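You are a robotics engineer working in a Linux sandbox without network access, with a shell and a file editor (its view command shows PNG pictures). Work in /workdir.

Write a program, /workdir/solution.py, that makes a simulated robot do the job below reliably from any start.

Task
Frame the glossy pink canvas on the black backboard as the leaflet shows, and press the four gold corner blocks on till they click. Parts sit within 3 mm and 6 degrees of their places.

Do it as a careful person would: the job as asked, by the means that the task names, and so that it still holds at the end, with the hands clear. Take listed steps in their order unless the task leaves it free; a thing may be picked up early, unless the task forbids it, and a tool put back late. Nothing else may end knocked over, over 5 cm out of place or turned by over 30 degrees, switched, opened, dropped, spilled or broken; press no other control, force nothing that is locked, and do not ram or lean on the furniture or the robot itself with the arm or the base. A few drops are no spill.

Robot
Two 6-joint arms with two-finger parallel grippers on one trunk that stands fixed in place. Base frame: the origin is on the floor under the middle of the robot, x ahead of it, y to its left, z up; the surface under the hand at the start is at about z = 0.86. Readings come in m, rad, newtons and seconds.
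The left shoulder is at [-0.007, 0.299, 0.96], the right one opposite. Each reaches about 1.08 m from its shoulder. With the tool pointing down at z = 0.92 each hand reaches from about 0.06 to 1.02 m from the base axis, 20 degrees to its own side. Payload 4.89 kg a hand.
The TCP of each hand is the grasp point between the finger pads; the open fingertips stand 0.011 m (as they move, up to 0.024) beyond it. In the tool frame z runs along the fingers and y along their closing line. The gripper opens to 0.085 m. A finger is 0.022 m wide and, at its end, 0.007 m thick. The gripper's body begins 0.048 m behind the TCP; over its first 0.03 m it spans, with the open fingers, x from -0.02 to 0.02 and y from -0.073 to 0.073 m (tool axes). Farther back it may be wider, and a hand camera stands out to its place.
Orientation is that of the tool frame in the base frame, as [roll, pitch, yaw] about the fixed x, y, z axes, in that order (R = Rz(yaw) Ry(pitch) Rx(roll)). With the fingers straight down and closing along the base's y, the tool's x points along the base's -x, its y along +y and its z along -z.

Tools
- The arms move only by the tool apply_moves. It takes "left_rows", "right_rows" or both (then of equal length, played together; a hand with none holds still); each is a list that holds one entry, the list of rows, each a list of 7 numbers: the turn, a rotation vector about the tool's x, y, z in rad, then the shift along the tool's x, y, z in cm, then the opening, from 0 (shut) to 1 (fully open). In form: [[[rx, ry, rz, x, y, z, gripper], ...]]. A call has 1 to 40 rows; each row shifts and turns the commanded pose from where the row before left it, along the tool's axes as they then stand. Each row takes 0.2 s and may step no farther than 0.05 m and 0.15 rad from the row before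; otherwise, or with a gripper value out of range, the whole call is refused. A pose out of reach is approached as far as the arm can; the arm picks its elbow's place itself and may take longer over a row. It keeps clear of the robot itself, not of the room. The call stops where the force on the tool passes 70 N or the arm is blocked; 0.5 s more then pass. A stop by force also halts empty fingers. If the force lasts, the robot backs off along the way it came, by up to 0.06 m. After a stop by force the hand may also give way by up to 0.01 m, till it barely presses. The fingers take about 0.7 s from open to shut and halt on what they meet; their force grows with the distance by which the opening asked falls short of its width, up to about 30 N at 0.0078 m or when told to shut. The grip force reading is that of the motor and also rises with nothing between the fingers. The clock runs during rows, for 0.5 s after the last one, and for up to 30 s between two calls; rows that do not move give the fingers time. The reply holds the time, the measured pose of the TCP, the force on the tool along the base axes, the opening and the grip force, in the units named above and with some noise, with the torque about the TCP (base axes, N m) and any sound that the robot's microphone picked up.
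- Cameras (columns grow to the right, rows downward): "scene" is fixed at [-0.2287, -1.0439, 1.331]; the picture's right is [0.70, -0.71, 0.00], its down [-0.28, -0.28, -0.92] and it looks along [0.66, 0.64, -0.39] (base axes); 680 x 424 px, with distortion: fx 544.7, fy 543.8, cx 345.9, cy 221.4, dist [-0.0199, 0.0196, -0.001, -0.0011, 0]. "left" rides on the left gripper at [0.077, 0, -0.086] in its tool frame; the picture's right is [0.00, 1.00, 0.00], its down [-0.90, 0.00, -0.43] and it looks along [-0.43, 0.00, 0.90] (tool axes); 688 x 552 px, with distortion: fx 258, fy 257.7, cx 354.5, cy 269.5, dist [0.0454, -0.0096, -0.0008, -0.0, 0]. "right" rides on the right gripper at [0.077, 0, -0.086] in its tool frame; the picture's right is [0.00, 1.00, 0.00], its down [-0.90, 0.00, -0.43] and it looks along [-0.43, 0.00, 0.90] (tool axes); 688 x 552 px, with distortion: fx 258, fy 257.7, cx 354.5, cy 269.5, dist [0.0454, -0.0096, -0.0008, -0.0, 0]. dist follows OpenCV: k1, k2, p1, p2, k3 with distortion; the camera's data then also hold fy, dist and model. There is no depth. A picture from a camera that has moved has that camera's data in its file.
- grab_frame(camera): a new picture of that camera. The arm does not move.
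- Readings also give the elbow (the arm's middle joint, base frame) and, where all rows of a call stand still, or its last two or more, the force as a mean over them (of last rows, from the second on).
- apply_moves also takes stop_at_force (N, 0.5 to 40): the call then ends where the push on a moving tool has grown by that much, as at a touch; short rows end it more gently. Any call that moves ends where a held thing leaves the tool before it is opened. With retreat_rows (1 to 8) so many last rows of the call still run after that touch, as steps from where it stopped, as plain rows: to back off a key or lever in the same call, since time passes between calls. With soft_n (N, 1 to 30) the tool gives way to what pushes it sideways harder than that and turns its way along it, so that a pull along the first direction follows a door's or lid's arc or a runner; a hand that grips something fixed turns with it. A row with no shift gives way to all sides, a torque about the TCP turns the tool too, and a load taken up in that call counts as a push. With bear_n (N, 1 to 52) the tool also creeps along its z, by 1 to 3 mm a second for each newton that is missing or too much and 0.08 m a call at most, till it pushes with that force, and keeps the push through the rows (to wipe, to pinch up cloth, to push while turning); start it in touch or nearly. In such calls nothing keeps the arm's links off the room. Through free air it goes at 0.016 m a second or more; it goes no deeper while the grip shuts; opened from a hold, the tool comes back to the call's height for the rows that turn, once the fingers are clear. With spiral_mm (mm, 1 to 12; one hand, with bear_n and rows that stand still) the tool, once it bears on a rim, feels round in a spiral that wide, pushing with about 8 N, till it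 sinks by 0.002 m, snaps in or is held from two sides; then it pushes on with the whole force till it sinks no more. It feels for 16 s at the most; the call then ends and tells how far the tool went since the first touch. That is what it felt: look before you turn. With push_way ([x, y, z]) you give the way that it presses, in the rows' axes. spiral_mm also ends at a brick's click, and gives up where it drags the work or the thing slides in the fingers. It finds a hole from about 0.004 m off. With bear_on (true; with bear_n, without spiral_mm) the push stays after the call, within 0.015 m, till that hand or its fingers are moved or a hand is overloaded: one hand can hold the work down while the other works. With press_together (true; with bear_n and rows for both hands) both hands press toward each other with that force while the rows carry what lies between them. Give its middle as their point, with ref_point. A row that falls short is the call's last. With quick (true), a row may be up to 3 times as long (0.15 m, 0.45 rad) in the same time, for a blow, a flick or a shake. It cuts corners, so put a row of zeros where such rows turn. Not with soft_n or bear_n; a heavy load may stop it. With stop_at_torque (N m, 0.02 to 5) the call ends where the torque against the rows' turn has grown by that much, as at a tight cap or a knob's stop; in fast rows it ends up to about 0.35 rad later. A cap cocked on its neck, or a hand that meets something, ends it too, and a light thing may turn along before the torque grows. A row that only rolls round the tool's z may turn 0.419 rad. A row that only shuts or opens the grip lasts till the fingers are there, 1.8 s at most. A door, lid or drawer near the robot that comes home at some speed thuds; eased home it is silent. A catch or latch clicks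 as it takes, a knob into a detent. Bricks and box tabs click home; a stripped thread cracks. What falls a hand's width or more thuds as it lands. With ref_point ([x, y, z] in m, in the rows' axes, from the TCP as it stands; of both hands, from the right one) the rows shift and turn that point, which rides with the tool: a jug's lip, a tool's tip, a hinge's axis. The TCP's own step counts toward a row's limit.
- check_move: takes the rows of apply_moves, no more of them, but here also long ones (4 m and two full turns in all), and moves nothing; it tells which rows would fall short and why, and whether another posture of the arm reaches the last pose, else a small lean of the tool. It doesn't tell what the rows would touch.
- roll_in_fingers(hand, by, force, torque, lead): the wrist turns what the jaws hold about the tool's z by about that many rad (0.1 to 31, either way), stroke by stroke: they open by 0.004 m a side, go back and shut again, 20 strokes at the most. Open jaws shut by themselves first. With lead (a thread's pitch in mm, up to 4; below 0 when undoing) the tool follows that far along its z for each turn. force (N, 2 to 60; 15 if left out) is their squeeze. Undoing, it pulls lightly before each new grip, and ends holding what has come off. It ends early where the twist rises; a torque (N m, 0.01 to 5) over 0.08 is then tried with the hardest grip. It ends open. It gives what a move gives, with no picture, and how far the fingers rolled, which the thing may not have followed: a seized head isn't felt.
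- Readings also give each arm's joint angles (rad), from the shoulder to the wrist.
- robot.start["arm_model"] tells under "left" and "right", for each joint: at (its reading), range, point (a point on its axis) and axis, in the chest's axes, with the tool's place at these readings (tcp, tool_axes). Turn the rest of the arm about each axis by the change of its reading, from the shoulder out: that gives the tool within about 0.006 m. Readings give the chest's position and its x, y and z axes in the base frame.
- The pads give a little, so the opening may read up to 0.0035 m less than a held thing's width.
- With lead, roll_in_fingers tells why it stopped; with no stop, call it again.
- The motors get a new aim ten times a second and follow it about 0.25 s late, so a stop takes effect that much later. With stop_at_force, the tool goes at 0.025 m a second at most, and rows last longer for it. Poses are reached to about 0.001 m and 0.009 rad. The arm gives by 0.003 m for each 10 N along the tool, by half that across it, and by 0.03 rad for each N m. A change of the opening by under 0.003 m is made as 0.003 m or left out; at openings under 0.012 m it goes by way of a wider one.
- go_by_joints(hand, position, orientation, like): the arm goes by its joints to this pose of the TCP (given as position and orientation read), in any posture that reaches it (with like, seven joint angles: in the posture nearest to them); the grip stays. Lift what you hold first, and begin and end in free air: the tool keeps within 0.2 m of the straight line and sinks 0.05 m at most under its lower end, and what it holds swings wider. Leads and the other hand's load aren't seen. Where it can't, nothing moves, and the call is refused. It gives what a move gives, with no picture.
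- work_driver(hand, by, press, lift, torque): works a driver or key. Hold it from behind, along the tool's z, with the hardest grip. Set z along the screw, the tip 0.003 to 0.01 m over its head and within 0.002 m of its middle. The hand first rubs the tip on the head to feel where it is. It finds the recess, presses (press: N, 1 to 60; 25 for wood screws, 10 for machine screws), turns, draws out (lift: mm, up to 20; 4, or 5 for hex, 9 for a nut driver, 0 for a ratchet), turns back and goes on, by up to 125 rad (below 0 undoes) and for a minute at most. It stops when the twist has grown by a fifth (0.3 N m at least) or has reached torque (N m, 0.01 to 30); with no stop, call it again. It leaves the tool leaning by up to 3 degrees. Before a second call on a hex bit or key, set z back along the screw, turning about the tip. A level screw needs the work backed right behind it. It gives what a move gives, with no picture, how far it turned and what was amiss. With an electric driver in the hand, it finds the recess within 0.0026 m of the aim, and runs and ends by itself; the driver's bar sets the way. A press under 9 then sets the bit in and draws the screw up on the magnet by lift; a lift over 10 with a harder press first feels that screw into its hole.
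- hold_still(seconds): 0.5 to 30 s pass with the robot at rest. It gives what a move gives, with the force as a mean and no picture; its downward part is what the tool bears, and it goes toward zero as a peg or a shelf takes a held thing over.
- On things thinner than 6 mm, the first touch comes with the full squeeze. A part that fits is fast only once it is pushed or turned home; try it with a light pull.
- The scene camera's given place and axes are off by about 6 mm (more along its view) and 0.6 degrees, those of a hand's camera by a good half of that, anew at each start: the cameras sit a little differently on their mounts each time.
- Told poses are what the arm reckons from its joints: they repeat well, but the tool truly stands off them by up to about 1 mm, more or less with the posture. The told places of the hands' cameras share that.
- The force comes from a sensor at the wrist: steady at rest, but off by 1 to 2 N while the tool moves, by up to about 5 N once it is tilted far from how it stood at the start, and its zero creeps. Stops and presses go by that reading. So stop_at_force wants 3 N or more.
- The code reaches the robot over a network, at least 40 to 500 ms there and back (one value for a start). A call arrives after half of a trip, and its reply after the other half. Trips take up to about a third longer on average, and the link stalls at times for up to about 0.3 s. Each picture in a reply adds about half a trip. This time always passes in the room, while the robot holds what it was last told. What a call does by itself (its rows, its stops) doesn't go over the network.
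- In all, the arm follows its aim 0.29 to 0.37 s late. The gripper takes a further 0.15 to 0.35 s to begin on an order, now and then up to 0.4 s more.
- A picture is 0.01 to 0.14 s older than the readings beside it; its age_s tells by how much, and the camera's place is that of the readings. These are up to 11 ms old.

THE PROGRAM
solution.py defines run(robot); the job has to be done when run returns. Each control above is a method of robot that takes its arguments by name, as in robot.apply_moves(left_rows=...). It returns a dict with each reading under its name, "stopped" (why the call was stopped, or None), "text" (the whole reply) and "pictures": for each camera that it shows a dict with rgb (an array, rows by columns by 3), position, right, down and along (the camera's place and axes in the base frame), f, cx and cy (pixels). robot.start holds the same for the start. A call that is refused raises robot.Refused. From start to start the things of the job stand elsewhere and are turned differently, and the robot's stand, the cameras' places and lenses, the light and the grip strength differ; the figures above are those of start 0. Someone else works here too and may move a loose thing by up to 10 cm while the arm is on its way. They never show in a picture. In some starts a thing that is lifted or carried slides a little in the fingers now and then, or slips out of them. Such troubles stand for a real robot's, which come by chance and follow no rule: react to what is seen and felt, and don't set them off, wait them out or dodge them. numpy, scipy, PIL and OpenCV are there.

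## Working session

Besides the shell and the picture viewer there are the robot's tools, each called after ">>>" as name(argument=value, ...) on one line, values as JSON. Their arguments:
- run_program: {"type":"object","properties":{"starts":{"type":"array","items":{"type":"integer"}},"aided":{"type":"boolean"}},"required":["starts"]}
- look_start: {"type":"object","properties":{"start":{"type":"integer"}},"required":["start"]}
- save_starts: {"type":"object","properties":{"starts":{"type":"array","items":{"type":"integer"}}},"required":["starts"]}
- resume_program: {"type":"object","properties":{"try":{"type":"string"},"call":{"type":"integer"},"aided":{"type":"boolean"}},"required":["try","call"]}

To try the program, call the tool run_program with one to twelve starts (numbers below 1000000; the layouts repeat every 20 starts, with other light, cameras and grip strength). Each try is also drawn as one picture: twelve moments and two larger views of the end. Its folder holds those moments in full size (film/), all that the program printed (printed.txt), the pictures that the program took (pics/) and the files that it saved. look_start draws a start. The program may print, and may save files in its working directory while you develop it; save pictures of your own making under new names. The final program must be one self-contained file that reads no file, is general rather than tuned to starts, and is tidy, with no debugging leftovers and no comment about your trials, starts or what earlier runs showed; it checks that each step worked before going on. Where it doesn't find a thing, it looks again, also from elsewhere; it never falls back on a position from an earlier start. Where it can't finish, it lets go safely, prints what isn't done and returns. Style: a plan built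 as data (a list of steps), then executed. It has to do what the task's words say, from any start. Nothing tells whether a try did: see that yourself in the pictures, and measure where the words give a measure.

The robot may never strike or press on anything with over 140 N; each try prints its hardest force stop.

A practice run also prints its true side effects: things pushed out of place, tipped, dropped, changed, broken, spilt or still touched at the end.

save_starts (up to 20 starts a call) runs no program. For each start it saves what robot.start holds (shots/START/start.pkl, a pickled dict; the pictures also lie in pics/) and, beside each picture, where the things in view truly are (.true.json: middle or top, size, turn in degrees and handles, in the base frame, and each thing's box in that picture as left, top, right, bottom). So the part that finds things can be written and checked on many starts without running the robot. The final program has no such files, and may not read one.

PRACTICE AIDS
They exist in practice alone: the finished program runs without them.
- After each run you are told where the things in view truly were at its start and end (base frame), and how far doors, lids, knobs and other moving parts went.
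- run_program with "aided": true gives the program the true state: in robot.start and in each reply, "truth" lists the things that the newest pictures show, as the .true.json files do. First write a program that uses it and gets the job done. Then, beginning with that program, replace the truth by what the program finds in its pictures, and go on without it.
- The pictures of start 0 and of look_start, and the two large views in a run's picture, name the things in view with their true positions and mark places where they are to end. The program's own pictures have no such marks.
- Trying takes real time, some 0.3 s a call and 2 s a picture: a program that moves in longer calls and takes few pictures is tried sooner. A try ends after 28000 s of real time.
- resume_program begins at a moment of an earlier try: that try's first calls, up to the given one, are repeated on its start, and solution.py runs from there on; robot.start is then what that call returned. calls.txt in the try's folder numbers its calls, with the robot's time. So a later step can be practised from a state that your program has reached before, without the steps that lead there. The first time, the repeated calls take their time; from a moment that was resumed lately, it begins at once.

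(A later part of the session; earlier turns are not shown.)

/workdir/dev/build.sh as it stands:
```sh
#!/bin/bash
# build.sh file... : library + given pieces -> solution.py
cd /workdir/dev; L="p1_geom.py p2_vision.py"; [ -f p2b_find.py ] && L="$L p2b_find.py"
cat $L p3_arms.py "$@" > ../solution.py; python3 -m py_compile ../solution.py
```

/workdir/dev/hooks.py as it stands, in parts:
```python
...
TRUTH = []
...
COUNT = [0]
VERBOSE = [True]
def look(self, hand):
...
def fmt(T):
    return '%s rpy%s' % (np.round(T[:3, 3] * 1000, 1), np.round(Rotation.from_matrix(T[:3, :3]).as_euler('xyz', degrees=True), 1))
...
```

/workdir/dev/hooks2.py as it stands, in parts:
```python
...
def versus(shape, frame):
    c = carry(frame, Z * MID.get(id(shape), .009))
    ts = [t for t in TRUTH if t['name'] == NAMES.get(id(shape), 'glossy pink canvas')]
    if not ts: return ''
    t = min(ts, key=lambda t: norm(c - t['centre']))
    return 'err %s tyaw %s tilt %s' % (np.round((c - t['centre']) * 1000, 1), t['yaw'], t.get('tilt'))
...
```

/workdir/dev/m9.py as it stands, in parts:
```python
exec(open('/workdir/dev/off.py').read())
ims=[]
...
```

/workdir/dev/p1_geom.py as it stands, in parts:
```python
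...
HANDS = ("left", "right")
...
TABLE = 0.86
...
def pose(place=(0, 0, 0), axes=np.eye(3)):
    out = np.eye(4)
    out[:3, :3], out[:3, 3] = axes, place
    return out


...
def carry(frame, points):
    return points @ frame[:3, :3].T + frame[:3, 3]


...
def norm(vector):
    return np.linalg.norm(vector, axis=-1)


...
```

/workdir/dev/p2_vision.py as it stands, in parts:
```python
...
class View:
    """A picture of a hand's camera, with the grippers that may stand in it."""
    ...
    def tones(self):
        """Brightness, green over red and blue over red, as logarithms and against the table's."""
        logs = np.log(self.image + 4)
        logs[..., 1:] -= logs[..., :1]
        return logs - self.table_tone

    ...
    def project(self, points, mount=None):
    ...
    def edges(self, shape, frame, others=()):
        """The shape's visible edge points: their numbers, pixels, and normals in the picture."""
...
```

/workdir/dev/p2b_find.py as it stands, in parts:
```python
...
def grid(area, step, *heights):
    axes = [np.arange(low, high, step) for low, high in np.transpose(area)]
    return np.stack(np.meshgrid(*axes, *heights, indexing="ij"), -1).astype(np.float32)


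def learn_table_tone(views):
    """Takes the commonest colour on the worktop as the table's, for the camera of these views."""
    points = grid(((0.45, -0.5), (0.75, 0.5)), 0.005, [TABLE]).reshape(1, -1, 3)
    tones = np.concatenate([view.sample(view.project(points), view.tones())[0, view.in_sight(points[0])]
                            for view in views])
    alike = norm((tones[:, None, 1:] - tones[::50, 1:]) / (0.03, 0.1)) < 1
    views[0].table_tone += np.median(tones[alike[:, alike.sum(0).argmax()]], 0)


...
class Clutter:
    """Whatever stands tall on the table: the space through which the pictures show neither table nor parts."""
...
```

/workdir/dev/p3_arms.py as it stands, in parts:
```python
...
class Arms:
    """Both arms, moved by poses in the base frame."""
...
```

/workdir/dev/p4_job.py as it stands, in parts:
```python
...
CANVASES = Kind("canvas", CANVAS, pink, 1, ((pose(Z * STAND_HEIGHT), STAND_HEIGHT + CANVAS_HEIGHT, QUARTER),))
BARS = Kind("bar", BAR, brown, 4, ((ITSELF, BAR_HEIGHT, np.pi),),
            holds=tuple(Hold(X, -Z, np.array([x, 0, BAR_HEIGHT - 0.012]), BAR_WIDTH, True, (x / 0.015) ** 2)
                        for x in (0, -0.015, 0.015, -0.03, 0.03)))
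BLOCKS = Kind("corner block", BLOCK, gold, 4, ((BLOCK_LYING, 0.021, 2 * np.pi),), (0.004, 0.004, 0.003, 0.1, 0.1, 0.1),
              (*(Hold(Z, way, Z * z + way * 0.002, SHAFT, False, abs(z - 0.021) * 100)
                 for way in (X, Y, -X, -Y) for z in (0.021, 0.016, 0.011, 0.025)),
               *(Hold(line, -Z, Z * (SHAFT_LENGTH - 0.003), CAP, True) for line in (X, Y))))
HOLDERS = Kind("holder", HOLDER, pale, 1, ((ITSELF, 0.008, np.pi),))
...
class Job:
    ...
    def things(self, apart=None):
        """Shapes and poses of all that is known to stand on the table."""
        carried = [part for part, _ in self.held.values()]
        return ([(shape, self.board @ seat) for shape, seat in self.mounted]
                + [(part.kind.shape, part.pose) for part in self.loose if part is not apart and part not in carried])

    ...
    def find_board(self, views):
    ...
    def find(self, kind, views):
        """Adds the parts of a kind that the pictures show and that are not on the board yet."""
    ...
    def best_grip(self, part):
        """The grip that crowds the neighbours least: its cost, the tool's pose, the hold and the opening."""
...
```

>>> run_program(starts=[0], aided=true)

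```text
start 0: the program did not end by itself; ended at 28 s after 28 calls; force stops 0; side effects: none; picture: runs/010_start0/film.png
truly, at the start (base frame, m): frame backboard middle [0.393, -0.162, 0.876], turned -90.0 degrees; glossy pink canvas middle [0.388, 0.034, 0.899], turned -89.0 degrees; frame bar middle [0.406, -0.305, 0.883], turned 0.0 degrees; frame bar middle [0.395, -0.351, 0.883], turned -3.0 degrees; frame bar middle [0.401, -0.39, 0.883], turned 0.0 degrees; frame bar middle [0.443, -0.447, 0.883], turned -12.0 degrees; corner block middle [0.555, 0.118, 0.877], turned -15.0 degrees; corner block middle [0.537, 0.275, 0.873], turned 98.0 degrees; corner block middle [0.342, 0.2, 0.873], turned -116.0 degrees; corner block middle [0.654, -0.038, 0.873], turned -141.0 degrees; stir stick middle [0.598, 0.177, 0.937], turned -35.0 degrees; painting block middle [0.388, 0.034, 0.875], turned -89.0 degrees; corner block holder middle [0.517, 0.09, 0.87], turned -90.0 degrees; stir stick middle [0.604, 0.226, 0.937], turned -157.0 degrees; stir stick middle [0.643, 0.197, 0.937], turned 82.0 degrees; dust pick middle [0.605, 0.03, 0.865], turned 94.0 degrees
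truly, at the end (base frame, m): frame backboard middle [0.393, -0.162, 0.876], turned -90.0 degrees; glossy pink canvas middle [0.388, 0.034, 0.899], turned -89.0 degrees; frame bar middle [0.406, -0.305, 0.883], turned 0.0 degrees; frame bar middle [0.395, -0.351, 0.883], turned -3.0 degrees; frame bar middle [0.401, -0.39, 0.883], turned 0.0 degrees; frame bar middle [0.443, -0.447, 0.883], turned -12.0 degrees; corner block middle [0.555, 0.118, 0.877], turned -15.0 degrees; corner block middle [0.537, 0.275, 0.873], turned 98.0 degrees; corner block middle [0.654, -0.038, 0.873], turned -141.0 degrees; alcohol spray bottle trigger middle [0.62, 0.341, 1.04], turned to -0.0 degrees (shut 0.0, open 20.0); alcohol spray bottle middle [0.61, 0.37, 0.972], turned 110.0 degrees; stir stick middle [0.604, 0.226, 0.937], turned -157.0 degrees; framing leaflet middle [0.425, -0.73, 0.993], turned -105.0 degrees; stir stick middle [0.598, 0.177, 0.937], turned -35.0 degrees; stir stick middle [0.643, 0.197, 0.937], turned 82.0 degrees; brush case lid middle [0.686, -0.497, 0.898], turned to -0.0 degrees (shut 0.0, open 105.0)
truly, parts that move: alcohol spray bottle trigger turns from 0 (shut) to 20 (open) degrees: -0 at the start, -0 to -0 on the way, -0 at the end; heat gun switch slides from 0 (shut) to 12 (open) mm: 0 at the start, 0 to 0 on the way, 0 at the end; brush case lid turns from 0 (shut) to 105 (open) degrees: -0 at the start, -0 to -0 on the way, -0 at the end
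>> survey t0 call 0
   t1 l [ 470.1   89.8 1250.3] e[ 0.1 -0.2  0.3] F[0.1, -0.4, -0.6] op 85.2 r [ 469.4 -510.  1249.9] e[-0.6  0.  -0.1] F[0.0, -0.4, 0.0] op 85.2
   look 1 left
   look 2 right
   t4 l [ 469.7  299.9 1251.5] e[-0.3 -0.1  1.5] F[0.5, -0.2, -0.1] op 85.2 r [ 470.4 -299.3 1250.7] e[0.4 0.7 0.7] F[-0.5, -0.2, 0.4] op 85.2
   look 3 left
   look 4 right
   t7 l [ 470.9  510.2 1249.9] e[ 0.9  0.2 -0.1] F[0.1, -0.2, 0.4] op 85.2 r [ 471.2  -92.1 1251.3] e[ 1.2 -2.1  1.3] F[0.0, 0.0, 0.1] op 85.2
   look 5 left
   look 6 right
   t10 l [ 609.8  509.2 1229.8] e[-0.2 -0.8 -0.2] F[0.0, 0.0, -0.1] op 85.2 r [ 609.9  -88.3 1230. ] e[-0.1  1.7  0. ] F[0.4, -0.4, 0.2] op 85.2
   look 7 left
   look 8 right
   t13 l [ 610.   300.7 1231.1] e[0.  0.7 1.1] F[0.2, 0.2, 0.3] op 85.2 r [ 610.6 -298.7 1229.9] e[ 0.6  1.3 -0.1] F[0.0, -0.2, 0.3] op 85.2
   look 9 left
   look 10 right
   t16 l [ 608.5   89.2 1229. ] e[-1.5 -0.8 -1. ] F[0.2, 0.3, -0.4] op 85.2 r [ 609.3 -511.2 1229.4] e[-0.7 -1.2 -0.6] F[-0.1, -0.2, -0.1] op 85.2
   look 11 left
   look 12 right
   t18 l [ 748.9   91.  1181.7] e[-1.1  1.   1.7] F[-0.6, 0.3, 0.5] op 85.2 r [ 749.6 -508.8 1181.4] e[-0.4  1.2  1.4] F[-0.1, 0.2, 0.5] op 85.2
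   look 13 left
   look 14 right
   t21 l [ 752.5  299.5 1179.2] e[ 2.5 -0.5 -0.8] F[0.3, -0.1, 0.0] op 85.2 r [ 750.6 -302.4 1179.5] e[ 0.6 -2.4 -0.5] F[0.2, 0.0, 0.3] op 85.2
   look 15 left
   look 16 right
   t24 l [ 750.4  510.5 1181.1] e[0.4 0.5 1.1] F[-0.1, -0.2, 0.1] op 85.2 r [ 750.5  -88.7 1180. ] e[0.5 1.3 0. ] F[-0.2, -0.1, 0.2] op 85.2
   look 17 left
   look 18 right
   t28 l [ 359.6  418.7 1179.9] e[-0.4 -1.3 -0.1] F[-0.2, 0.1, -0.1] op 85.2 r [ 358.8 -419.8 1181.3] e[-1.2  0.2  1.3] F[0.2, -0.1, 0.3] op 85.2
```

```bash
cd /workdir/runs/010_start0; ls; tail -5 printed.txt; tail -3 calls.txt; free -m
```

```text
calls.txt
film
film.png
pics
printed.txt
solution.py
v001.pkl
v002.pkl
v003.pkl
v004.pkl
v005.pkl
v006.pkl
v007.pkl
v008.pkl
v009.pkl
v010.pkl
v011.pkl
v012.pkl
v013.pkl
v014.pkl
v015.pkl
v016.pkl
v017.pkl
v018.pkl
   look 16 right
   t24 l [ 750.4  510.5 1181.1] e[0.4 0.5 1.1] F[-0.1, -0.2, 0.1] op 85.2 r [ 750.5  -88.7 1180. ] e[0.5 1.3 0. ] F[-0.2, -0.1, 0.2] op 85.2
   look 17 left
   look 18 right
   t28 l [ 359.6  418.7 1179.9] e[-0.4 -1.3 -0.1] F[-0.2, 0.1, -0.1] op 85.2 r [ 358.8 -419.8 1181.3] e[-1.2  0.2  1.3] F[0.2, -0.1, 0.3] op 85.2
26 23.8 s grab_frame
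27 24.0 s grab_frame
28 28.4 s apply_moves
               total        used        free      shared  buff/cache   available
Mem:            3984         233        3852          13          46        3751
Swap:              0           0           0
```

```bash
cd /workdir/dev; python3 - <<'E'
s=open('p2b_find.py').read()
s=s.replace("points = grid(((0.45, -0.5), (0.75, 0.5)), 0.005, [TABLE]).reshape(1, -1, 3)","points = grid(((0.45, -0.5), (0.75, 0.5)), 0.012, [TABLE]).reshape(1, -1, 3)")
s=s.replace("alike = norm((tones[:, None, 1:] - tones[::50, 1:]) / (0.03, 0.1)) < 1","alike = norm((tones[:, None, 1:] - tones[::len(tones) // 100, 1:]) / (0.03, 0.1)) < 1")
open('p2b_find.py','w').write(s)
E
cat > off.py <<'E'
import os,sys,glob,json,resource
src=''.join(open('/workdir/dev/'+f).read() for f in ('p1_geom.py','p2_vision.py','p2b_find.py','p3_arms.py','hooks.py','p4_job.py',*globals().get('EXTRA',())))
open('/tmp/lib_off.py','w').write(src)
exec(compile(src,'/tmp/lib_off.py','exec'))
class FakeRobot:
    def __init__(s,r): s.start=r
def rundir(run): return sorted(glob.glob(f'/workdir/runs/{run}')+glob.glob(f'/workdir/runs/{run}_*'))[0]
def load(run,n,mount=None,bias=None,tone=None):
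    d=pickle.load(open(rundir(run)+'/v%03d.pkl'%n,'rb')); a=Arms(FakeRobot(d['reading'])); a.mount=mount or d['mount']; a.bias=bias or d['bias']; a.table_tone=tone or d.get('tone',a.table_tone)
    v=View(d['pic'],d['hand'],a); v.number=n; v.rgb=d['pic']['rgb']; v.truth=d['reading'].get('truth'); v.arms=a; v.reading=d['reading']; return v
def draw(v,items,sc=2,crop=None,others=(),allpts=False):
    im=cv2.resize(v.rgb[:,:,::-1],None,fx=sc,fy=sc,interpolation=cv2.INTER_CUBIC)
    cols=[(255,0,0),(0,0,255),(0,255,0),(255,0,255),(255,255,0)]
    for k,(s,T) in enumerate(items):
        px=v.project(carry(T,s.points)) if allpts else v.edges(s,T,[*others,*[it for j,it in enumerate(items) if j!=k]])[1]
        for u in px: cv2.circle(im,tuple(int(a) for a in((u+.5)*sc)),1,cols[k%5],-1)
    if crop is not None:
        if len(crop)==3:
            c=v.project(np.array(crop[0])); x0=int(np.clip(c[0]-crop[1]//2,0,688-crop[1])); y0=int(np.clip(c[1]-crop[2]//2,0,552-crop[2])); crop=(x0,y0,x0+crop[1],y0+crop[2])
        im=im[int(crop[1]*sc):int(crop[3]*sc),int(crop[0]*sc):int(crop[2]*sc)]
    return im
def sheet(ims,cols,name='a.jpg'):
    ims=list(ims)
    while len(ims)%cols: ims.append(ims[0]*0)
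    cv2.imwrite('/workdir/v/'+name,np.vstack([np.hstack(ims[i:i+cols]) for i in range(0,len(ims),cols)]))
def truth_of(views):
    out=[]
    for v in views:
        for t in v.truth or []:
            if not any(u['name']==t['name'] and norm(np.array(u['centre'])-t['centre'])<.004 for u in out): out.append(t)
    return out
def loadrun(run,ns=range(1,19),last=25):
    l=load(run,last); vs=[load(run,n,l.arms.mount,l.arms.bias,l.arms.table_tone) for n in ns]
    if not l.arms.table_tone['left'].any():
        for h in HANDS: learn_table_tone([v for v in vs if v.hand==h])
    return vs
def mem(): return resource.getrusage(resource.RUSAGE_SELF).ru_maxrss//1024
def P(x,y,z,r,p,yw): return pose(np.array([x,y,z])/1000,Rotation.from_euler('xyz',[r,p,yw],degrees=True).as_matrix())
E
cat > t1.py <<'E'
EXTRA=['hooks2.py']
exec(open('/workdir/dev/off.py').read())
vs=loadrun('010',last=18); print(mem()); TRUTH[:]=truth_of(vs)
j=Job(FakeRobot(vs[0].reading)); t=time.time()
j.find_board(vs); print(mem(),time.time()-t)
for k in (CANVASES,BARS,BLOCKS,HOLDERS):
    j.find(k,vs); print(mem(),time.time()-t)
j.clutter=Clutter(vs,j.things()); print(mem(),time.time()-t)
for p in j.loose: print(p.kind.name,fmt(p.pose),versus(p.kind.shape,p.pose))
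for p in j.loose:
    if p.kind.holds: j.best_grip(p)
E
python3 t1.py
```

```text
258
  F find_board frame backboard [6, 8, 4, 10, 11] 0.71 [ 392.6 -156.9  855. ] rpy[-0.1 -0.3 -0.1] err [-0.5  5.2 -5. ] tyaw -90.0 tilt 0
  F find_board frame backboard [17, 15, 7, 9, 5] 0.23 [795.5 568.7 860.2] rpy[ 0.1  0.  -4.6] err [402.5 730.6   0.2] tyaw -90.0 tilt 0
  F find_board frame backboard [17, 15, 7, 9, 13] 0.20 [790.  483.  859.2] rpy[-0.2  0.  -1.3] err [397.  645.1  -0.8] tyaw -90.0 tilt 0
323 2.7249045372009277
  L find glossy pink canvas [1, 11, 6, 8, 3] 0.60 [386.5  29.8 889.2] rpy[0.  0.  1.4] moved [-1.5 -2.2 -0.8] rpy[0.  0.  1.4] err [-1.5 -4.2 -0.8] tyaw -89.0 tilt 0 0.0s
  L find glossy pink canvas [6, 8, 4, 10, 1] 0.28 [ 372.7 -167.9  889.4] rpy[-0.  -0.   0.3] moved [-1.3  0.1 -0.6] rpy[-0.  -0.   0.3] err [ -15.3 -201.9   -0.6] tyaw -89.0 tilt 0 0.0s
  L find glossy pink canvas [1, 11, 6, 8, 3] 0.38 [356.1  29.2 889.5] rpy[-0.   0.1  1. ] moved [-1.9 -2.8 -0.5] rpy[-0.   0.1  1. ] err [-31.9  -4.8  -0.5] tyaw -89.0 tilt 0 0.0s
  L find glossy pink canvas [6, 8, 4, 10, 1] 0.48 [ 370.3 -133.4  888.9] rpy[-0.1 -0.  -0.2] moved [-3.7  2.6 -1.1] rpy[-0.1 -0.  -0.2] err [ -17.7 -167.4   -1.1] tyaw -89.0 tilt 0 0.0s
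323 4.4028894901275635
  L find frame bar [4, 10, 2, 12, 6] 0.79 [ 394.5 -346.2  854.5] rpy[  0.   -0.1 177.3] moved [ 1.5  0.3 -5.5] rpy[ 0.  -0.1  0.9] err [-0.5  4.8 -5.5] tyaw -3.0 tilt 0 0.1s
  L find frame bar [4, 10, 2, 12, 6] 0.81 [ 400.2 -384.7  854.6] rpy[-0.2  0.   0.2] moved [-1.8 -0.7 -5.4] rpy[-0.2  0.   0.2] err [-0.8  5.4 -5.4] tyaw 0.0 tilt 0 0.1s
  L find frame bar [10, 4, 2, 12, 6] 0.79 [ 405.3 -300.3  854.6] rpy[0.  0.1 0.2] moved [-0.7 -0.3 -5.4] rpy[0.  0.1 0.2] err [-0.7  4.7 -5.4] tyaw 0.0 tilt 0 0.1s
  L find frame bar [12, 2, 10, 4, 8] 0.86 [ 441.9 -441.9  853.9] rpy[ -0.1  -0.  168.2] moved [ 2.1  0.3 -6.1] rpy[-0.1 -0.  -1.2] err [-1.1  5.1 -6.1] tyaw -12.0 tilt 0 0.1s
  L find frame bar [4, 10, 2, 12, 6] 0.42 [ 394.3 -366.8  856.4] rpy[-0.3  0.4  0.2] moved [-7.7 -2.8 -3.6] rpy[-0.3  0.4  0.2] err [ -0.6 -15.7  -3.6] tyaw -3.0 tilt 0 0.1s
  L find frame bar [4, 10, 2, 12, 6] 0.51 [ 406.9 -319.5  858.2] rpy[1.  0.1 0.2] moved [ 6.9  2.5 -1.8] rpy[1.  0.1 0.2] err [  0.9 -14.9  -1.8] tyaw 0.0 tilt 0 0.1s
  L find frame bar [11, 8, 1, 6, 9] 0.29 [476.5  32.1 861.7] rpy[ 0.1 -0.1 89.4] moved [ 0.  -4.5  1.7] rpy[ 0.1 -0.1 -2.4] err [ 70.5 337.1   1.7] tyaw 0.0 tilt 0 0.1s
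  L find frame bar [6, 4, 1, 2, 3] 0.43 [ 292.4 -161.5  859.6] rpy[-0.1 -0.  90. ] moved [ 0.5 -0.5 -0.4] rpy[-0.1 -0.  -1.8] err [-113.6  143.5   -0.4] tyaw 0.0 tilt 0 0.1s
  L find frame bar [1, 11, 3, 9, 6] 0.32 [405.5 108.1 860.5] rpy[ 0.1 -0.1 -2.6] moved [13.5 -3.9  0.5] rpy[ 0.1 -0.1 -2.6] err [ -0.5 413.1   0.5] tyaw 0.0 tilt 0 0.0s
  L find frame bar [1, 11, 6, 8, 3] 0.09 [362.7  55.1 860. ] rpy[-0.   0.  46.6] moved [-0.2 -1.2  0. ] rpy[-0.   0.   0.7] err [-43.3 360.1   0. ] tyaw 0.0 tilt 0 0.0s
399 7.038479804992676
  L find corner block [3, 1, 11, 9, 6] 0.56 [329.5 172.  870.1] rpy[ 6.9 84.8 71.3] moved [ 0.3 -0.4  3.5] rpy[-0.8  0.9  0.7] err [-0.2 -2.4 -0.3] tyaw -116.0 tilt 84 0.0s
  L find corner block [18, 13, 8, 11, 16] 0.42 [632.2 -57.  872.9] rpy[11.5 84.5 50.8] moved [-2.8 -0.7  0.7] rpy[3.2 0.6 0.8] err [ 0.2 -1.1  2.6] tyaw -141.0 tilt 84 0.0s
  L find corner block [15, 9, 13, 11, 17] 0.45 [531.2 297.8 868.5] rpy[  7.1  84.2 -74.8] moved [ 1.7 -0.   1.5] rpy[2.6 0.3 0.5] err [-1.9 -5.3 -1.6] tyaw 98.0 tilt 84 0.0s
  L find corner block [13, 11, 15, 18, 9] 0.43 [527.9 121.  878.5] rpy[163.9  85.8 148. ] moved [-8.3 -0.4  1.7] rpy[ 0.2 10.   1.2] err [ 0.3 -4.8 -0.5] tyaw -15.0 tilt 94 0.0s
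  L find corner block [10, 4, 8, 12, 6] 0.39 [ 433.8 -291.6  886.9] rpy[-135.1   86.3 -134.2] moved [-16.8  -1.6   1.4] rpy[-1.2  8.6 -2.7] err [-191.7 -253.2   12.6] tyaw -141.0 tilt 84 0.0s
  L find corner block [12, 10, 2, 4, 8] 0.36 [ 466.5 -446.2  869.7] rpy[-101.1   82.1 -109.7] moved [ 0.3 -3.6 -1.5] rpy[-2.9  7.2 -7.8] err [-159.3 -412.5   -4.1] tyaw -141.0 tilt 84 0.0s
  L find corner block [4, 6, 2, 1] 0.32 [ 378.7 -295.6  873.9] rpy[  78.7   73.7 -102.7] moved [-4.   6.4 -2. ] rpy[ 7.7  0.8 15.5] err [-303.7 -256.7    2.5] tyaw -141.0 tilt 84 0.0s
  L find corner block [10, 12, 4, 2, 8] 0.17 [ 428.  -376.2  874. ] rpy[83.8 88.1 84.3] moved [-3.9  4.4  0.5] rpy[5.  5.6 1.8] err [-197.5 -337.9    1.1] tyaw -141.0 tilt 84 0.0s
  L find corner block [8, 6, 10, 4, 11] 0.00 [ 418.  -140.2  870.1] rpy[  0.  84. -90.] moved [0. 0. 0.] rpy[0. 0. 0.] err [-236.  -130.5    0.1] tyaw -141.0 tilt 84 0.0s
  L find corner block [2, 12, 4, 10, 6] 0.36 [ 420.7 -438.3  864.4] rpy[ -2.2  76.1 161.1] moved [ 5.2  4.4 -4.8] rpy[ 6.2 -7.8 -2. ] err [-259.8 -392.3   -1.7] tyaw -141.0 tilt 84 0.0s
429 10.359826803207397
  L find corner block holder [13, 11, 18, 15, 8] 0.66 [515.5  87.7 860.5] rpy[ 0.   0.1 89.9] moved [-0.3  0.5  0.5] rpy[ 0.   0.1 -1.5] err [-1.5 -2.3  0.5] tyaw -90.0 tilt 0 0.0s
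  L find corner block holder [13, 18, 11, 8, 1] 0.46 [515.    7.6 860.1] rpy[ 0.  -0.  89.6] moved [-0.4 -1.   0.1] rpy[ 0.  -0.   0.9] err [ -2.  -82.4   0.1] tyaw -90.0 tilt 0 0.0s
  L find corner block holder [5, 3, 1] 0.38 [233.5 427.  860. ] rpy[-0.  -0.  89.7] moved [ 1.   0.5 -0. ] rpy[-0.  -0.   1.1] err [-283.5  337.    -0. ] tyaw -90.0 tilt 0 0.0s
  L find corner block holder [5, 3, 1] 0.35 [233.7 459.4 860. ] rpy[-0.  -0.  89.7] moved [ 1.4  0.3 -0. ] rpy[-0.  -0.   1.1] err [-283.3  369.4   -0. ] tyaw -90.0 tilt 0 0.0s
429 13.468588590621948
429 16.19917058944702
canvas [386.5  29.8 889.2] rpy[0.  0.  1.4] err [-1.5 -4.2 -0.8] tyaw -89.0 tilt 0
bar [ 394.5 -346.2  854.5] rpy[  0.   -0.1 177.3] err [-0.5  4.8 -5.5] tyaw -3.0 tilt 0
bar [ 400.2 -384.7  854.6] rpy[-0.2  0.   0.2] err [-0.8  5.4 -5.4] tyaw 0.0 tilt 0
bar [ 441.9 -441.9  853.9] rpy[ -0.1  -0.  168.2] err [-1.1  5.1 -6.1] tyaw -12.0 tilt 0
bar [ 405.3 -300.3  854.6] rpy[0.  0.1 0.2] err [-0.7  4.7 -5.4] tyaw 0.0 tilt 0
corner block [329.5 172.  870.1] rpy[ 6.9 84.8 71.3] err [-0.2 -2.4 -0.3] tyaw -116.0 tilt 84
corner block [531.2 297.8 868.5] rpy[  7.1  84.2 -74.8] err [-1.9 -5.3 -1.6] tyaw 98.0 tilt 84
corner block [632.2 -57.  872.9] rpy[11.5 84.5 50.8] err [ 0.2 -1.1  2.6] tyaw -141.0 tilt 84
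corner block [527.9 121.  878.5] rpy[163.9  85.8 148. ] err [ 0.3 -4.8 -0.5] tyaw -15.0 tilt 94
holder [515.5  87.7 860.5] rpy[ 0.   0.1 89.9] err [-1.5 -2.3  0.5] tyaw -90.0 tilt 0
>> best_grip [ 394.5 -346.2  854.5] rpy[  0.   -0.1 177.3] t1 call 0
   grip cost 1.0 [ 394.6 -346.2  912.3] rpy[-180.    -0.1  177.3] [0.    0.    0.034] 0.028999999999999998 0.0s
>> best_grip [ 400.2 -384.7  854.6] rpy[-0.2  0.   0.2] t1 call 0
   grip cost 1.0 [ 400.2 -384.6  912.5] rpy[-180.    -0.  -179.8] [0.    0.    0.034] 0.028999999999999998 0.0s
>> best_grip [ 441.9 -441.9  853.9] rpy[ -0.1  -0.  168.2] t1 call 0
   grip cost 11.1 [ 403.4 -433.9  914.3] rpy[180.   22.9 168.2] [0.03  0.    0.034] 0.036 0.0s
>> best_grip [ 405.3 -300.3  854.6] rpy[0.  0.1 0.2] t1 call 0
   grip cost 0.0 [ 405.3 -300.4  912.5] rpy[-180.    -0.1 -179.8] [0.    0.    0.034] 0.036 0.0s
>> best_grip [329.5 172.  870.1] rpy[ 6.9 84.8 71.3] t1 call 0
   grip cost 0.3 [337.7 189.1 893.7] rpy[ 180.     5.2 -115.6] [0.002 0.    0.021] 0.038 0.1s
>> best_grip [531.2 297.8 868.5] rpy[  7.1  84.2 -74.8] t1 call 0
   grip cost 4.5 [530.8 274.8 892.5] rpy[171.4   5.7  98. ] [0.002 0.    0.025] 0.038 0.1s
>> best_grip [632.2 -57.  872.9] rpy[11.5 84.5 50.8] t1 call 0
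   grip cost 0.1 [646.8 -45.  896.6] rpy[ 180.     5.4 -140.8] [0.002 0.    0.021] 0.038 0.1s
>> best_grip [527.9 121.  878.5] rpy[163.9  85.8 148. ] t1 call 0
   grip cost 1.8 [545.  116.2 898.6] rpy[180.    7.4 164.1] [0.002 0.    0.021] 0.038 0.1s
```

```bash
cd /workdir/dev; sed -i 's/^VERBOSE = \[True\]/VERBOSE = [True]/' hooks.py; ./build.sh hooks.py p4_job.py hooks2.py
```

```text
(no output)
```

>>> run_program(starts=[0], aided=true)

```text
start 0: the program ran to its end; ended at 801 s after 451 calls; force stops 0; side effects: none; picture: runs/011_start0/film.png
truly, at the start (base frame, m): frame backboard middle [0.393, -0.162, 0.876], turned -90.0 degrees; glossy pink canvas middle [0.388, 0.034, 0.899], turned -89.0 degrees; frame bar middle [0.406, -0.305, 0.883], turned 0.0 degrees; frame bar middle [0.395, -0.351, 0.883], turned -3.0 degrees; frame bar middle [0.401, -0.39, 0.883], turned 0.0 degrees; frame bar middle [0.443, -0.447, 0.883], turned -12.0 degrees; corner block middle [0.555, 0.118, 0.877], turned -15.0 degrees; corner block middle [0.537, 0.275, 0.873], turned 98.0 degrees; corner block middle [0.342, 0.2, 0.873], turned -116.0 degrees; corner block middle [0.654, -0.038, 0.873], turned -141.0 degrees; stir stick middle [0.598, 0.177, 0.937], turned -35.0 degrees; painting block middle [0.388, 0.034, 0.875], turned -89.0 degrees; corner block holder middle [0.517, 0.09, 0.87], turned -90.0 degrees; stir stick middle [0.604, 0.226, 0.937], turned -157.0 degrees; stir stick middle [0.643, 0.197, 0.937], turned 82.0 degrees; dust pick middle [0.605, 0.03, 0.865], turned 94.0 degrees
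truly, at the end (base frame, m): frame backboard middle [0.456, -0.181, 0.876], turned -94.0 degrees; glossy pink canvas middle [0.456, -0.181, 0.892], turned -94.0 degrees; frame bar middle [0.464, -0.09, 0.892], turned -4.0 degrees; frame bar middle [0.366, -0.174, 0.892], turned -94.0 degrees; frame bar middle [0.548, -0.188, 0.892], turned -94.0 degrees; frame bar middle [0.449, -0.272, 0.892], turned -5.0 degrees; corner block middle [0.546, -0.284, 0.955], turned 87.0 degrees; corner block middle [0.544, -0.285, 1.013], turned 85.0 degrees; corner block middle [0.54, -0.279, 0.898], turned 89.0 degrees; corner block middle [0.359, -0.265, 0.898], turned 85.0 degrees; alcohol spray bottle trigger middle [0.62, 0.341, 1.04], turned to -0.0 degrees (shut 0.0, open 20.0); alcohol spray bottle middle [0.61, 0.37, 0.972], turned 110.0 degrees; framing leaflet middle [0.425, -0.73, 0.993], turned -105.0 degrees; stir stick middle [0.604, 0.226, 0.937], turned -157.0 degrees; stir stick middle [0.598, 0.177, 0.937], turned -35.0 degrees; stir stick middle [0.643, 0.197, 0.937], turned 82.0 degrees
truly, parts that move: alcohol spray bottle trigger turns from 0 (shut) to 20 (open) degrees: -0 at the start, -0 to -0 on the way, -0 at the end; heat gun switch slides from 0 (shut) to 12 (open) mm: 0 at the start, 0 to 0 on the way, 0 at the end; brush case lid turns from 0 (shut) to 105 (open) degrees: -0 at the start, -0 to -0 on the way, -0 at the end
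 [ 5.5  0.2 -5.4] rpy[ 4.   5.7 -5.7] err [  0.   13.3 -33.6] tyaw 89.0 tilt 0 0.0s
  L find corner block [183, 177, 171, 175, 179] 0.46 [ 465.3 -272.1  869.6] rpy[88.6 80.9 83. ] moved [ 0.4  1.9 -0.9] rpy[6.5 4.8 9. ] err [-46.3   4.1 -28.3] tyaw 89.0 tilt 0 0.0s
  L find corner block [171, 177, 173, 175, 169] 0.60 [ 422.  -270.7  866.5] rpy[ -6.9  81.4 160.9] moved [ 3.5  2.1 -0.8] rpy[ 6.8 -2.3 -2. ] err [ 35.4   0.3 -27.3] tyaw 85.0 tilt 0 0.0s
  L find corner block [171, 177, 173, 175, 169] 0.00 [ 358.6 -222.3  870.1] rpy[  0.   84.  -95.3] moved [0. 0. 0.] rpy[0. 0. 0.] err [ -3.   14.5 -24.9] tyaw 85.0 tilt 0 0.0s
  L find corner block [178, 168, 175, 173, 176] 0.30 [444.   32.8 872.2] rpy[ 41.5  77.5 130.9] moved [-1.2  2.2  8.5] rpy[-4.4 -2.7  9. ] err [ 85.6 325.9 -21.2] tyaw 85.0 tilt 0 0.0s
  L find corner block [171, 177, 173, 175, 169] 0.16 [ 349.8 -242.5  871.8] rpy[ 24.4  87.4 -62.3] moved [-1.9 -0.2 -1.4] rpy[-3.1  3.7  1.2] err [ -7.6  -6.  -25. ] tyaw 85.0 tilt 0 0.0s
  L find corner block holder [180, 178, 185, 182, 168] 0.62 [513.6  91.4 861. ] rpy[-0.  -0.  89.9] moved [-0.6  2.4  1. ] rpy[-0.  -0.   1.3]  0.0s
  L find corner block holder [171, 169, 173, 168] 0.27 [ 232.2 -377.7  860. ] rpy[-0.  -0.  89.8] moved [ 0.3 -0.2 -0. ] rpy[-0.  -0.  -1.6]  0.0s
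  L find corner block holder [170, 172, 168, 173] 0.43 [234.4 378.3 860. ] rpy[ 0.  0. 90.] moved [ 0.3 -0.4  0. ] rpy[ 0.   0.  -1.4]  0.0s
  L find corner block holder [172, 170, 168] 0.42 [234.2 420.8 860. ] rpy[-0.  0. 90.] moved [-1.2 -0.2 -0. ] rpy[-0.   0.  -1.3]  0.0s
  L find painting block [168, 178, 173, 175, 170] 0.77 [387.   34.8 859.7] rpy[ 0.2 -0.   1. ] moved [-1.  -1.2 -0.3] rpy[ 0.2 -0.   1. ]  0.0s
  L find painting block [177, 175, 171, 173, 179] 0.29 [ 479.9 -232.6  860. ] rpy[-0.   0.  -2.2] moved [ 1.9  9.4 -0. ] rpy[-0.   0.  -2.2]  0.0s
  L find painting block [175, 173, 177, 171, 178] 0.43 [ 431.9 -150.   860. ] rpy[-0.   0.  -0.7] moved [ 5.9  0.  -0. ] rpy[-0.   0.  -0.7]  0.0s
  L find painting block [182, 180, 184, 176, 185] 0.13 [869.2 285.9 859.9] rpy[ 0.   0.1 66.7] moved [ 6.8 -4.5 -0.1] rpy[0.  0.1 4.8]  0.0s
   loose holder [513.6  91.4 861. ] rpy[-0.  -0.  89.9] 
   loose painting block [387.   34.8 859.7] rpy[ 0.2 -0.   1. ] 
>> set_block t801 call 451
Setback: no corner block is to be seen
Not done: press corner block 2 on; press corner block 3 on; press corner block 4 on; check the frame
>> free_hands t801 call 451
cpu 123 calls 451 looks 185
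```

```bash
cd /workdir/runs/011_start0; cat > /workdir/dev/lg.sh <<'E'
#!/bin/bash
# lg.sh run [level]: digest of a printed log
d=$(ls -d /workdir/runs/$1* | head -1)
case ${2:-1} in
 0) grep -E "^(>> (survey|lay|set_|inspect|put|free)|Setback|Not done|The canvas|Trace|cpu|  File|[A-Za-z]*Error)" $d/printed.txt;;
 1) grep -vE "^   look|^  L find |^  F find_board|best_grip|^   t[0-9]" $d/printed.txt;;
 2) grep -vE "^   look|^  L find |^  F find_board|best_grip" $d/printed.txt;;
esac
E
chmod +x /workdir/dev/lg.sh; /workdir/dev/lg.sh 011 0; /workdir/dev/lg.sh 011 2 | sed -n 12,100p | cut -c1-230
```

```text
>> survey t0 call 0
>> lay_canvas t72 call 44
Setback: the backboard is not where it was
>> free_hands t153 call 71
>> survey t165 call 75
>> lay_canvas t195 call 103
>> set_bar 0 t275 call 133
>> set_bar 3 t307 call 156
>> set_bar 1 t340 call 180
>> set_bar 2 t373 call 203
>> set_block t403 call 223
>> set_block t475 call 262
Setback: the backboard is not where it was
>> free_hands t567 call 313
>> survey t572 call 315
>> set_block t602 call 343
Setback: something is in the corner block's way
>> free_hands t663 call 366
>> put_down right t663 call 366
>> survey t669 call 369
>> set_block t701 call 397
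Setback: something is in the corner block's way
>> free_hands t763 call 420
>> put_down right t763 call 420
>> survey t770 call 423
>> set_block t801 call 451
Setback: no corner block is to be seen
Not done: press corner block 2 on; press corner block 3 on; press corner block 4 on; check the frame
>> free_hands t801 call 451
cpu 123 calls 451 looks 185
>> calibrate t30 call 28
   t37 l [ 390.9 -157.  1158.3] e[-1.4 -0.1 -1.7] F[0.0, 0.3, -0.2] op 85.2
   t40 l [ 396.7 -112.3  992.8] e[1.3 0.9 0.2] F[0.1, -0.7, 0.4] op 85.2
   t44 l [ 367.5 -157.4 1026.1] e[ 0.2 -0.5  0. ] F[0.6, -0.5, -1.0] op 85.2
   t47 l [ 395.7 -200.4  992.7] e[0.3 0.2 0.1] F[0.4, 0.5, 0.7] op 85.2
   t54 l [ 357.4  420.2 1180.2] e[-2.6  0.2  0.2] F[0.1, -0.5, -0.5] op 85.2
  F calibrate frame backboard [19, 20, 21] 0.95 [ 392.7 -162.7  858.6] rpy[ 0.1  0.  -0.2] err [-0.3 -0.7 -1.4] tyaw -90.0 tilt 0
   t56 r [ 392.1 -156.9 1159.5] e[-0.2 -0.  -0.5] F[-0.3, -0.6, 0.7] op 85.2
   t59 r [ 396.4 -199.8  992.6] e[1.  0.8 0. ] F[-0.6, -0.4, 0.2] op 85.2
   t63 r [ 366.9 -157.1 1025.1] e[-0.4 -0.2 -1. ] F[-0.7, -0.6, 0.1] op 85.2
   t67 r [ 396.5 -113.   993.1] e[1.1 0.2 0.5] F[-0.2, -0.6, 0.3] op 85.2
   t72 r [ 359.8 -420.7 1180.5] e[-0.2 -0.7  0.5] F[-0.4, 0.3, 0.0] op 85.2
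  F calibrate frame backboard [22, 23, 24] 0.95 [ 391.5 -160.7  858.9] rpy[ 0.1  0.1 -0.5] err [-1.4  1.3 -1.1] tyaw -90.0 tilt 0
   loose canvas [387.   34.4 890.2] rpy[ 0.2 -0.   1.2] err [-1.   0.3  0.2] tyaw -89.0 tilt 0
   loose bar [ 399.4 -388.4  860.7] rpy[-0.  -0.1  0.1] err [-1.6  1.6  0.7] tyaw 0.0 tilt 0
   loose bar [ 393.4 -349.8  861. ] rpy[ -0.1   0.  177.2] err [-1.6  1.2  1. ] tyaw -3.0 tilt 0
   loose bar [ 440.6 -445.8  859.6] rpy[ -0.2  -0.1 167.8] err [-2.4  1.1 -0.4] tyaw -12.0 tilt 0
   loose bar [ 406.1 -304.   861.1] rpy[0.2 0.  0.1] err [0.2 0.9 1.1] tyaw 0.0 tilt 0
   loose corner block [329.9 176.  871.9] rpy[ 3.3 86.1 67.4] err [-194.7  -73.4    0.8] tyaw 98.0 tilt 84
   loose corner block [632.4 -54.6 870. ] rpy[ 4.1 84.2 43.1] err [ 0.5  1.2 -0.1] tyaw -141.0 tilt 84
   loose corner block [529.8 125.7 880.8] rpy[-178.1   85.9  166.3] err [2.2 0.  1.8] tyaw -15.0 tilt 94
   loose corner block [532.2 302.6 870.7] rpy[  8.   84.1 -74. ] err [-0.9 -0.5  0.6] tyaw 98.0 tilt 84
   loose holder [513.9  91.8 860.9] rpy[-0.  -0.  89.9] err [-3.1  1.8  0.9] tyaw -90.0 tilt 0
   loose painting block [387.   34.4 860. ] rpy[0.  0.  1.2] err [-1.   0.4  0. ] tyaw -89.0 tilt 0
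>> lay_canvas t72 call 44
   t93 l [385.6 132.6 976.1] e[ 0.7 -1.   2. ] F[-0.1, -0.7, 0.1] op 45.2
   t98 r [389.9 -65.  972.1] e[ 0.8 -0.  -1.3] F[-0.6, -0.3, 0.2] op 45.2
  L sight glossy pink canvas [25, 26] 0.80 [387.3  33.6 890.4] rpy[-0.   0.2  1.2] moved [ 0.3 -0.8  0.3] rpy[-0.2  0.2 -0.1] err [-0.7 -0.4  0.4] tyaw -89.0 tilt 0 0.0s
  F sight_board frame backboard [25, 26] 0.94 [ 391.6 -162.3  860.3] rpy[ 0.2  0.3 -0.4] err [-1.3 -0.3  0.3] tyaw -90.0 tilt 0
   t100 l [385.4 127.1 934.7] e[-0.   0.2  0.7] F[0.0, -0.4, 0.2] op 45.2 r [388.7 -59.7 933.8] e[-0.5  0.  -0.3] F[-0.5, -0.4, -0.1] op 45.2
   t103 l [386.  127.3 903.5] e[ 0.6  0.4 -0.5] F[0.4, 0.1, 0.2] op 45.2 r [390.1 -59.7 904.2] e[0.9 0.  0.1] F[-0.4, -0.1, 0.2] op 45.2 stop_at_force
   t104 l [386.  127.2 903.6] e[ 0.  -0.1  0.1] F[0.1, 0.2, 0.3] op 45.2 r [390.1 -59.7 904.2] e[0. 0. 0.] F[-0.6, -0.3, 0.3] op 45.2
   t106 l [385.4 124.8 903.5] e[-0.1  0.4 -0.5] F[0.6, -0.4, 0.1] op 45.2 r [389.5 -57.5 904.1] e[ 0.3 -0.3  0. ] F[-0.4, -0.6, 0.2] op 45.2
   t108 l [385.3 121.8 904.9] e[-0.2 -0.1  0.9] F[0.2, 1.9, 0.3] op 45.2 r [388.9 -55.5 904.2] e[-0.2 -0.8  0.1] F[-0.7, -3.1, 0.5] op 45.2
   t109 l [385.6 121.  904.3] e[0.  0.3 0.3] F[-0.2, 3.6, 1.9] op 45.6 r [388.7 -53.5 904.8] e[-0.4  0.1  0.7] F[-0.6, -4.4, 1.1] op 45.2
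   t111 l [385.9 120.8 922.1] e[ 0.3  0.1 -1.5] F[0.0, 3.0, -1.6] op 45.6 r [389.7 -53.9 922.2] e[ 0.6 -0.3 -1.4] F[-0.6, -3.7, -1.0] op 45.6
   t113 l [385.4 119.9 923.8] e[-0.2  0.2  0.2] F[0.3, 4.6, -0.9] op 45.6 r [388.4 -52.9 924.3] e[-0.7 -0.4  0.7] F[-0.8, -5.1, -1.2] op 45.6
   t117 l [388.   59.9 923.7] e[0.4 0.1 0.1] F[0.5, 6.0, -0.5] op 45.6 r [ 389.7 -112.2  923.7] e[0.1 0.3 0.1] F[-0.8, -5.6, -1.1] op 45.6
   t122 l [389.1   0.  923.2] e[-0.5  0.2 -0.4] F[-0.2, 5.1, -0.4] op 45.6 r [ 390.1 -172.4  923.3] e[-0.1  0.1 -0.3] F[-0.4, -5.0, -0.9] op 45.6
   t126 l [391.5 -59.9 922.8] e[-0.2  0.2 -0.8] F[1.3, 4.9, -1.0] op 45.6 r [ 391.2 -232.4  923.6] e[0.4 0.  0. ] F[-1.6, -4.9, -0.7] op 45.6
   t128 l [392.  -76.4 924. ] e[-0.2 -0.3  0.4] F[-0.5, 5.3, -0.9] op 45.6 r [ 390.7 -248.7  923.9] e[-0.2 -0.3  0.3] F[-0.8, -6.0, -1.0] op 45.2
   t130 l [392.6 -76.  911. ] e[ 0.4  0.1 -0.1] F[0.3, 4.5, -0.5] op 45.6 r [ 390.7 -248.6  911.5] e[-0.2 -0.2  0.4] F[-0.9, -5.1, -0.5] op 45.2
  F <genexpr> None [27, 28] 0.69 [ 391.6 -160.6  900.1] rpy[ 1.   0.4 -0.7] err [-1.3  1.2  3.1] tyaw -91.0 tilt 0
  F <genexpr> None [27, 28] 0.73 [ 391.6 -161.3  899.3] rpy[ 0.7  0.4 -0.8] err [-1.3  0.6  2.3] tyaw -91.0 tilt 0
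  F <genexpr> None [27, 28] 0.74 [ 391.6 -161.9  898.6] rpy[ 0.2  0.3 -0.8] err [-1.4  0.   1.6] tyaw -91.0 tilt 0
  F <genexpr> None [27, 28] 0.81 [ 391.6 -162.5  897.8] rpy[-0.1  0.3 -0.8] err [-1.4 -0.5  0.8] tyaw -91.0 tilt 0
  F sight_board frame backboard [27, 28] 0.05 [ 388.7 -164.1  859.2] rpy[-0.   0.1 -0.8] err [-86.3  22.9  -0.8] tyaw -89.0 tilt 0
   t133 l [392.1 -75.7 922. ] e[-0.1  0.4 -0. ] F[0.1, 4.6, -0.7] op 45.6 r [ 391.2 -248.5  921.4] e[ 0.3 -0.1 -0.6] F[-0.5, -5.2, -1.0] op 45.2
   t137 l [390.  -16.6 922.9] e[-0.2 -0.4  0.9] F[-0.1, 4.7, -0.6] op 45.6 r [ 389.9 -188.4  921.7] e[-0.5  0.1 -0.3] F[-0.7, -6.3, -0.7] op 45.2
   t141 l [388.5  43.1 922.4] e[ 0.3 -0.7  0.4] F[-0.6, 4.4, -0.4] op 45.2 r [ 389.2 -128.6  921.9] e[-0.6 -0.1 -0.1] F[0.1, -6.5, -0.7] op 45.2
   t146 l [385.5 103.7 920.8] e[-0.6 -0.  -1.2] F[0.7, 4.6, -0.5] op 45.6 r [389.2 -68.5 921.6] e[-0.   0.  -0.4] F[-0.9, -6.2, -0.9] op 45.2
   t148 l [385.8 119.6 922.8] e[ 0.2 -0.1  0.8] F[-0.2, 4.4, -0.4] op 45.6 r [388.9 -52.6 922.2] e[-0.2 -0.1  0.1] F[-0.2, -6.1, -0.6] op 45.2
   t149 l [385.4 120.  904.4] e[-0.2  0.3  0.4] F[0.2, 5.4, 1.1] op 45.6 r [389.3 -51.9 904.8] e[0.2 0.6 0.7] F[-1.2, -6.1, 1.0] op 45.2 stop_at_force
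   t150 l [384.8 127.8 904.5] e[-0.4 -1.4  0.1] F[0.0, -0.4, -0.2] op 45.2 r [388.9 -60.2 904.6] e[-0.6  0.9 -0.2] F[-0.6, -0.2, 0.2] op 45.2
   t153 l [384.8 128.3 974.8] e[0.  0.5 0.3] F[0.3, -0.7, -0.5] op 45.2 r [388.7 -60.1 974.3] e[-0.2  0.1 -0.3] F[-0.6, -0.5, -0.4] op 45.2
Setback: the backboard is not where it was
>> free_hands t153 call 71
   t154 l [ 386.   139.5 1023.6] e[1.3 0.2 0. ] F[0.3, -0.7, -0.4] op 45.2
   t159 l [ 358.1  419.9 1179.4] e[-1.9 -0.1 -0.6] F[0.3, -0.4, 0.0] op 45.2
   t160 r [ 389.6  -71.2 1022.7] e[ 0.5 -0.2 -0.3] F[-0.6, -0.5, 0.0] op 45.2
   t165 r [ 357.8 -420.7 1179. ] e[-2.2 -0.7 -1. ] F[-0.5, -0.2, 0.3] op 45.2
>> survey t165 call 75
   t168 l [ 468.9   89.6 1248.5] e[-1.1 -0.4 -1.5] F[0.0, -0.4, 0.1] op 45.2 r [ 470.5 -509.6 1250.3] e[0.5 0.4 0.3] F[-0.4, -0.4, 0.5] op 45.2
   t170 l [ 470.1  300.1 1250. ] e[ 0.1  0.1 -0. ] F[0.0, -0.6, 0.1] op 45.2 r [ 470.1 -300.5 1249.6] e[ 0.1 -0.5 -0.4] F[-0.1, -1.0, 0.2] op 45.2
   t173 l [ 469.6  510.9 1249.7] e[-0.4  0.9 -0.3] F[0.6, 0.4, 0.1] op 45.2 r [ 469.8  -90.4 1251.3] e[-0.2 -0.4  1.3] F[-0.2, -0.6, 0.4] op 45.2
   t176 l [ 609.4  509.8 1231.7] e[-0.6 -0.2  1.7] F[0.7, -0.1, 0.1] op 45.2 r [ 609.5  -89.2 1230.4] e[-0.5  0.8  0.4] F[0.1, -0.3, 0.5] op 45.2
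   t179 l [ 611.7  301.  1228.9] e[ 1.7  1.  -1.1] F[0.4, 0.3, 0.5] op 45.2 r [ 611.8 -298.9 1230.9] e[1.8 1.1 0.9] F[-0.4, -0.4, 0.6] op 45.2
   t182 l [ 609.6   89.4 1229. ] e[-0.4 -0.6 -1. ] F[0.7, -0.3, 0.5] op 45.2 r [ 610.8 -511.3 1229.5] e[ 0.8 -1.3 -0.5] F[0.0, -0.6, 0.5] op 45.2
   t185 l [ 749.7   90.9 1179.1] e[-0.3  0.9 -0.9] F[0.7, -0.2, 0.4] op 45.2 r [ 749.4 -509.5 1179.8] e[-0.6  0.5 -0.2] F[-0.4, -0.6, 0.5] op 45.2
   t188 l [ 751.1  295.6 1181.9] e[ 1.1 -4.4  1.9] F[0.9, 0.2, 0.3] op 45.2 r [ 750.4 -300.6 1178.9] e[ 0.4 -0.6 -1.1] F[-0.2, -0.3, 0.7] op 45.2
   t190 l [ 749.5  511.3 1179.9] e[-0.5  1.3 -0.1] F[0.0, 0.0, -0.1] op 45.2 r [ 750.2  -89.3 1180.7] e[0.2 0.7 0.7] F[-0.6, -0.2, 1.4] op 45.2
   t195 l [ 360.7  419.  1182.1] e[ 0.7 -1.   2.1] F[0.3, -0.5, 0.1] op 45.2 r [ 360.5 -421.7 1179.7] e[ 0.5 -1.7 -0.3] F[-0.1, 0.1, 0.4] op 45.2
   loose canvas [387.3  34.7 889.6] rpy[ 0.3 -0.2  1.2] err [-0.7  0.7 -0.4] tyaw -89.0 tilt 0
   loose bar [ 406.1 -303.3  860.7] rpy[0.1 0.  0. ] err [0.1 1.6 0.7] tyaw 0.0 tilt 0
   loose bar [ 400.3 -388.1  861.1] rpy[-0.  -0.1  0.1] err [-0.8  1.9  1.1] tyaw 0.0 tilt 0
   loose bar [ 440.7 -445.5  859.9] rpy[ -0.2  -0.1 167.9] err [-2.3  1.4 -0.1] tyaw -12.0 tilt 0
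   loose bar [ 393.8 -349.7  861.4] rpy[  0.1   0.1 177.2] err [-1.2  1.4  1.4] tyaw -3.0 tilt 0
   loose corner block [329.4 176.7 870.3] rpy[11.5 84.4 75.1] err [-195.   -72.9    0. ] tyaw 98.0 tilt 84
   loose corner block [632.5 -54.  869.6] rpy[ 6.8 82.9 45.5] err [0.6 1.7 0.1] tyaw -141.0 tilt 84
   loose corner block [532.4 303.  871.4] rpy[ -7.2  84.8 -90. ] err [-1.  -0.2  1. ] tyaw 98.0 tilt 84
   loose corner block [529.1 126.1 881.8] rpy[168.1  85.2 153.1] err [1.5 0.7 2.5] tyaw -15.0 tilt 94
   loose holder [513.7  91.  861.1] rpy[-0.   0.  89.9] 
   loose painting block [387.3  34.7 860. ] rpy[0.  0.  1.2] 
>> lay_canvas t195 call 103
   t217 l [383.5 133.4 974.8] e[-1.7 -0.6  1.1] F[0.0, -0.3, 0.5] op 45.2
   t222 r [389.1 -65.  972.8] e[-0.2 -0.4  0.1] F[-0.2, -0.5, 0.7] op 45.2
  L sight glossy pink canvas [47, 48] 0.81 [387.6  34.2 890.3] rpy[0.1 0.1 1.1] moved [ 0.3 -0.6  0.8] rpy[-0.1  0.3 -0.1] err [-0.4  0.2  0.3] tyaw -89.0 tilt 0 0.0s
  F sight_board frame backboard [47, 48] 0.90 [ 472.8 -187.8  859.6] rpy[0.1 0.3 0.3] err [-2.1 -0.8 -0.4] tyaw -89.0 tilt 0
   t223 l [386.  127.3 934.4] e[ 0.1 -0.2  0.2] F[-0.4, 0.0, 0.5] op 45.2 r [389.8 -58.7 933.9] e[0.4 0.4 0.2] F[-0.5, -0.5, 0.5] op 45.2
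```

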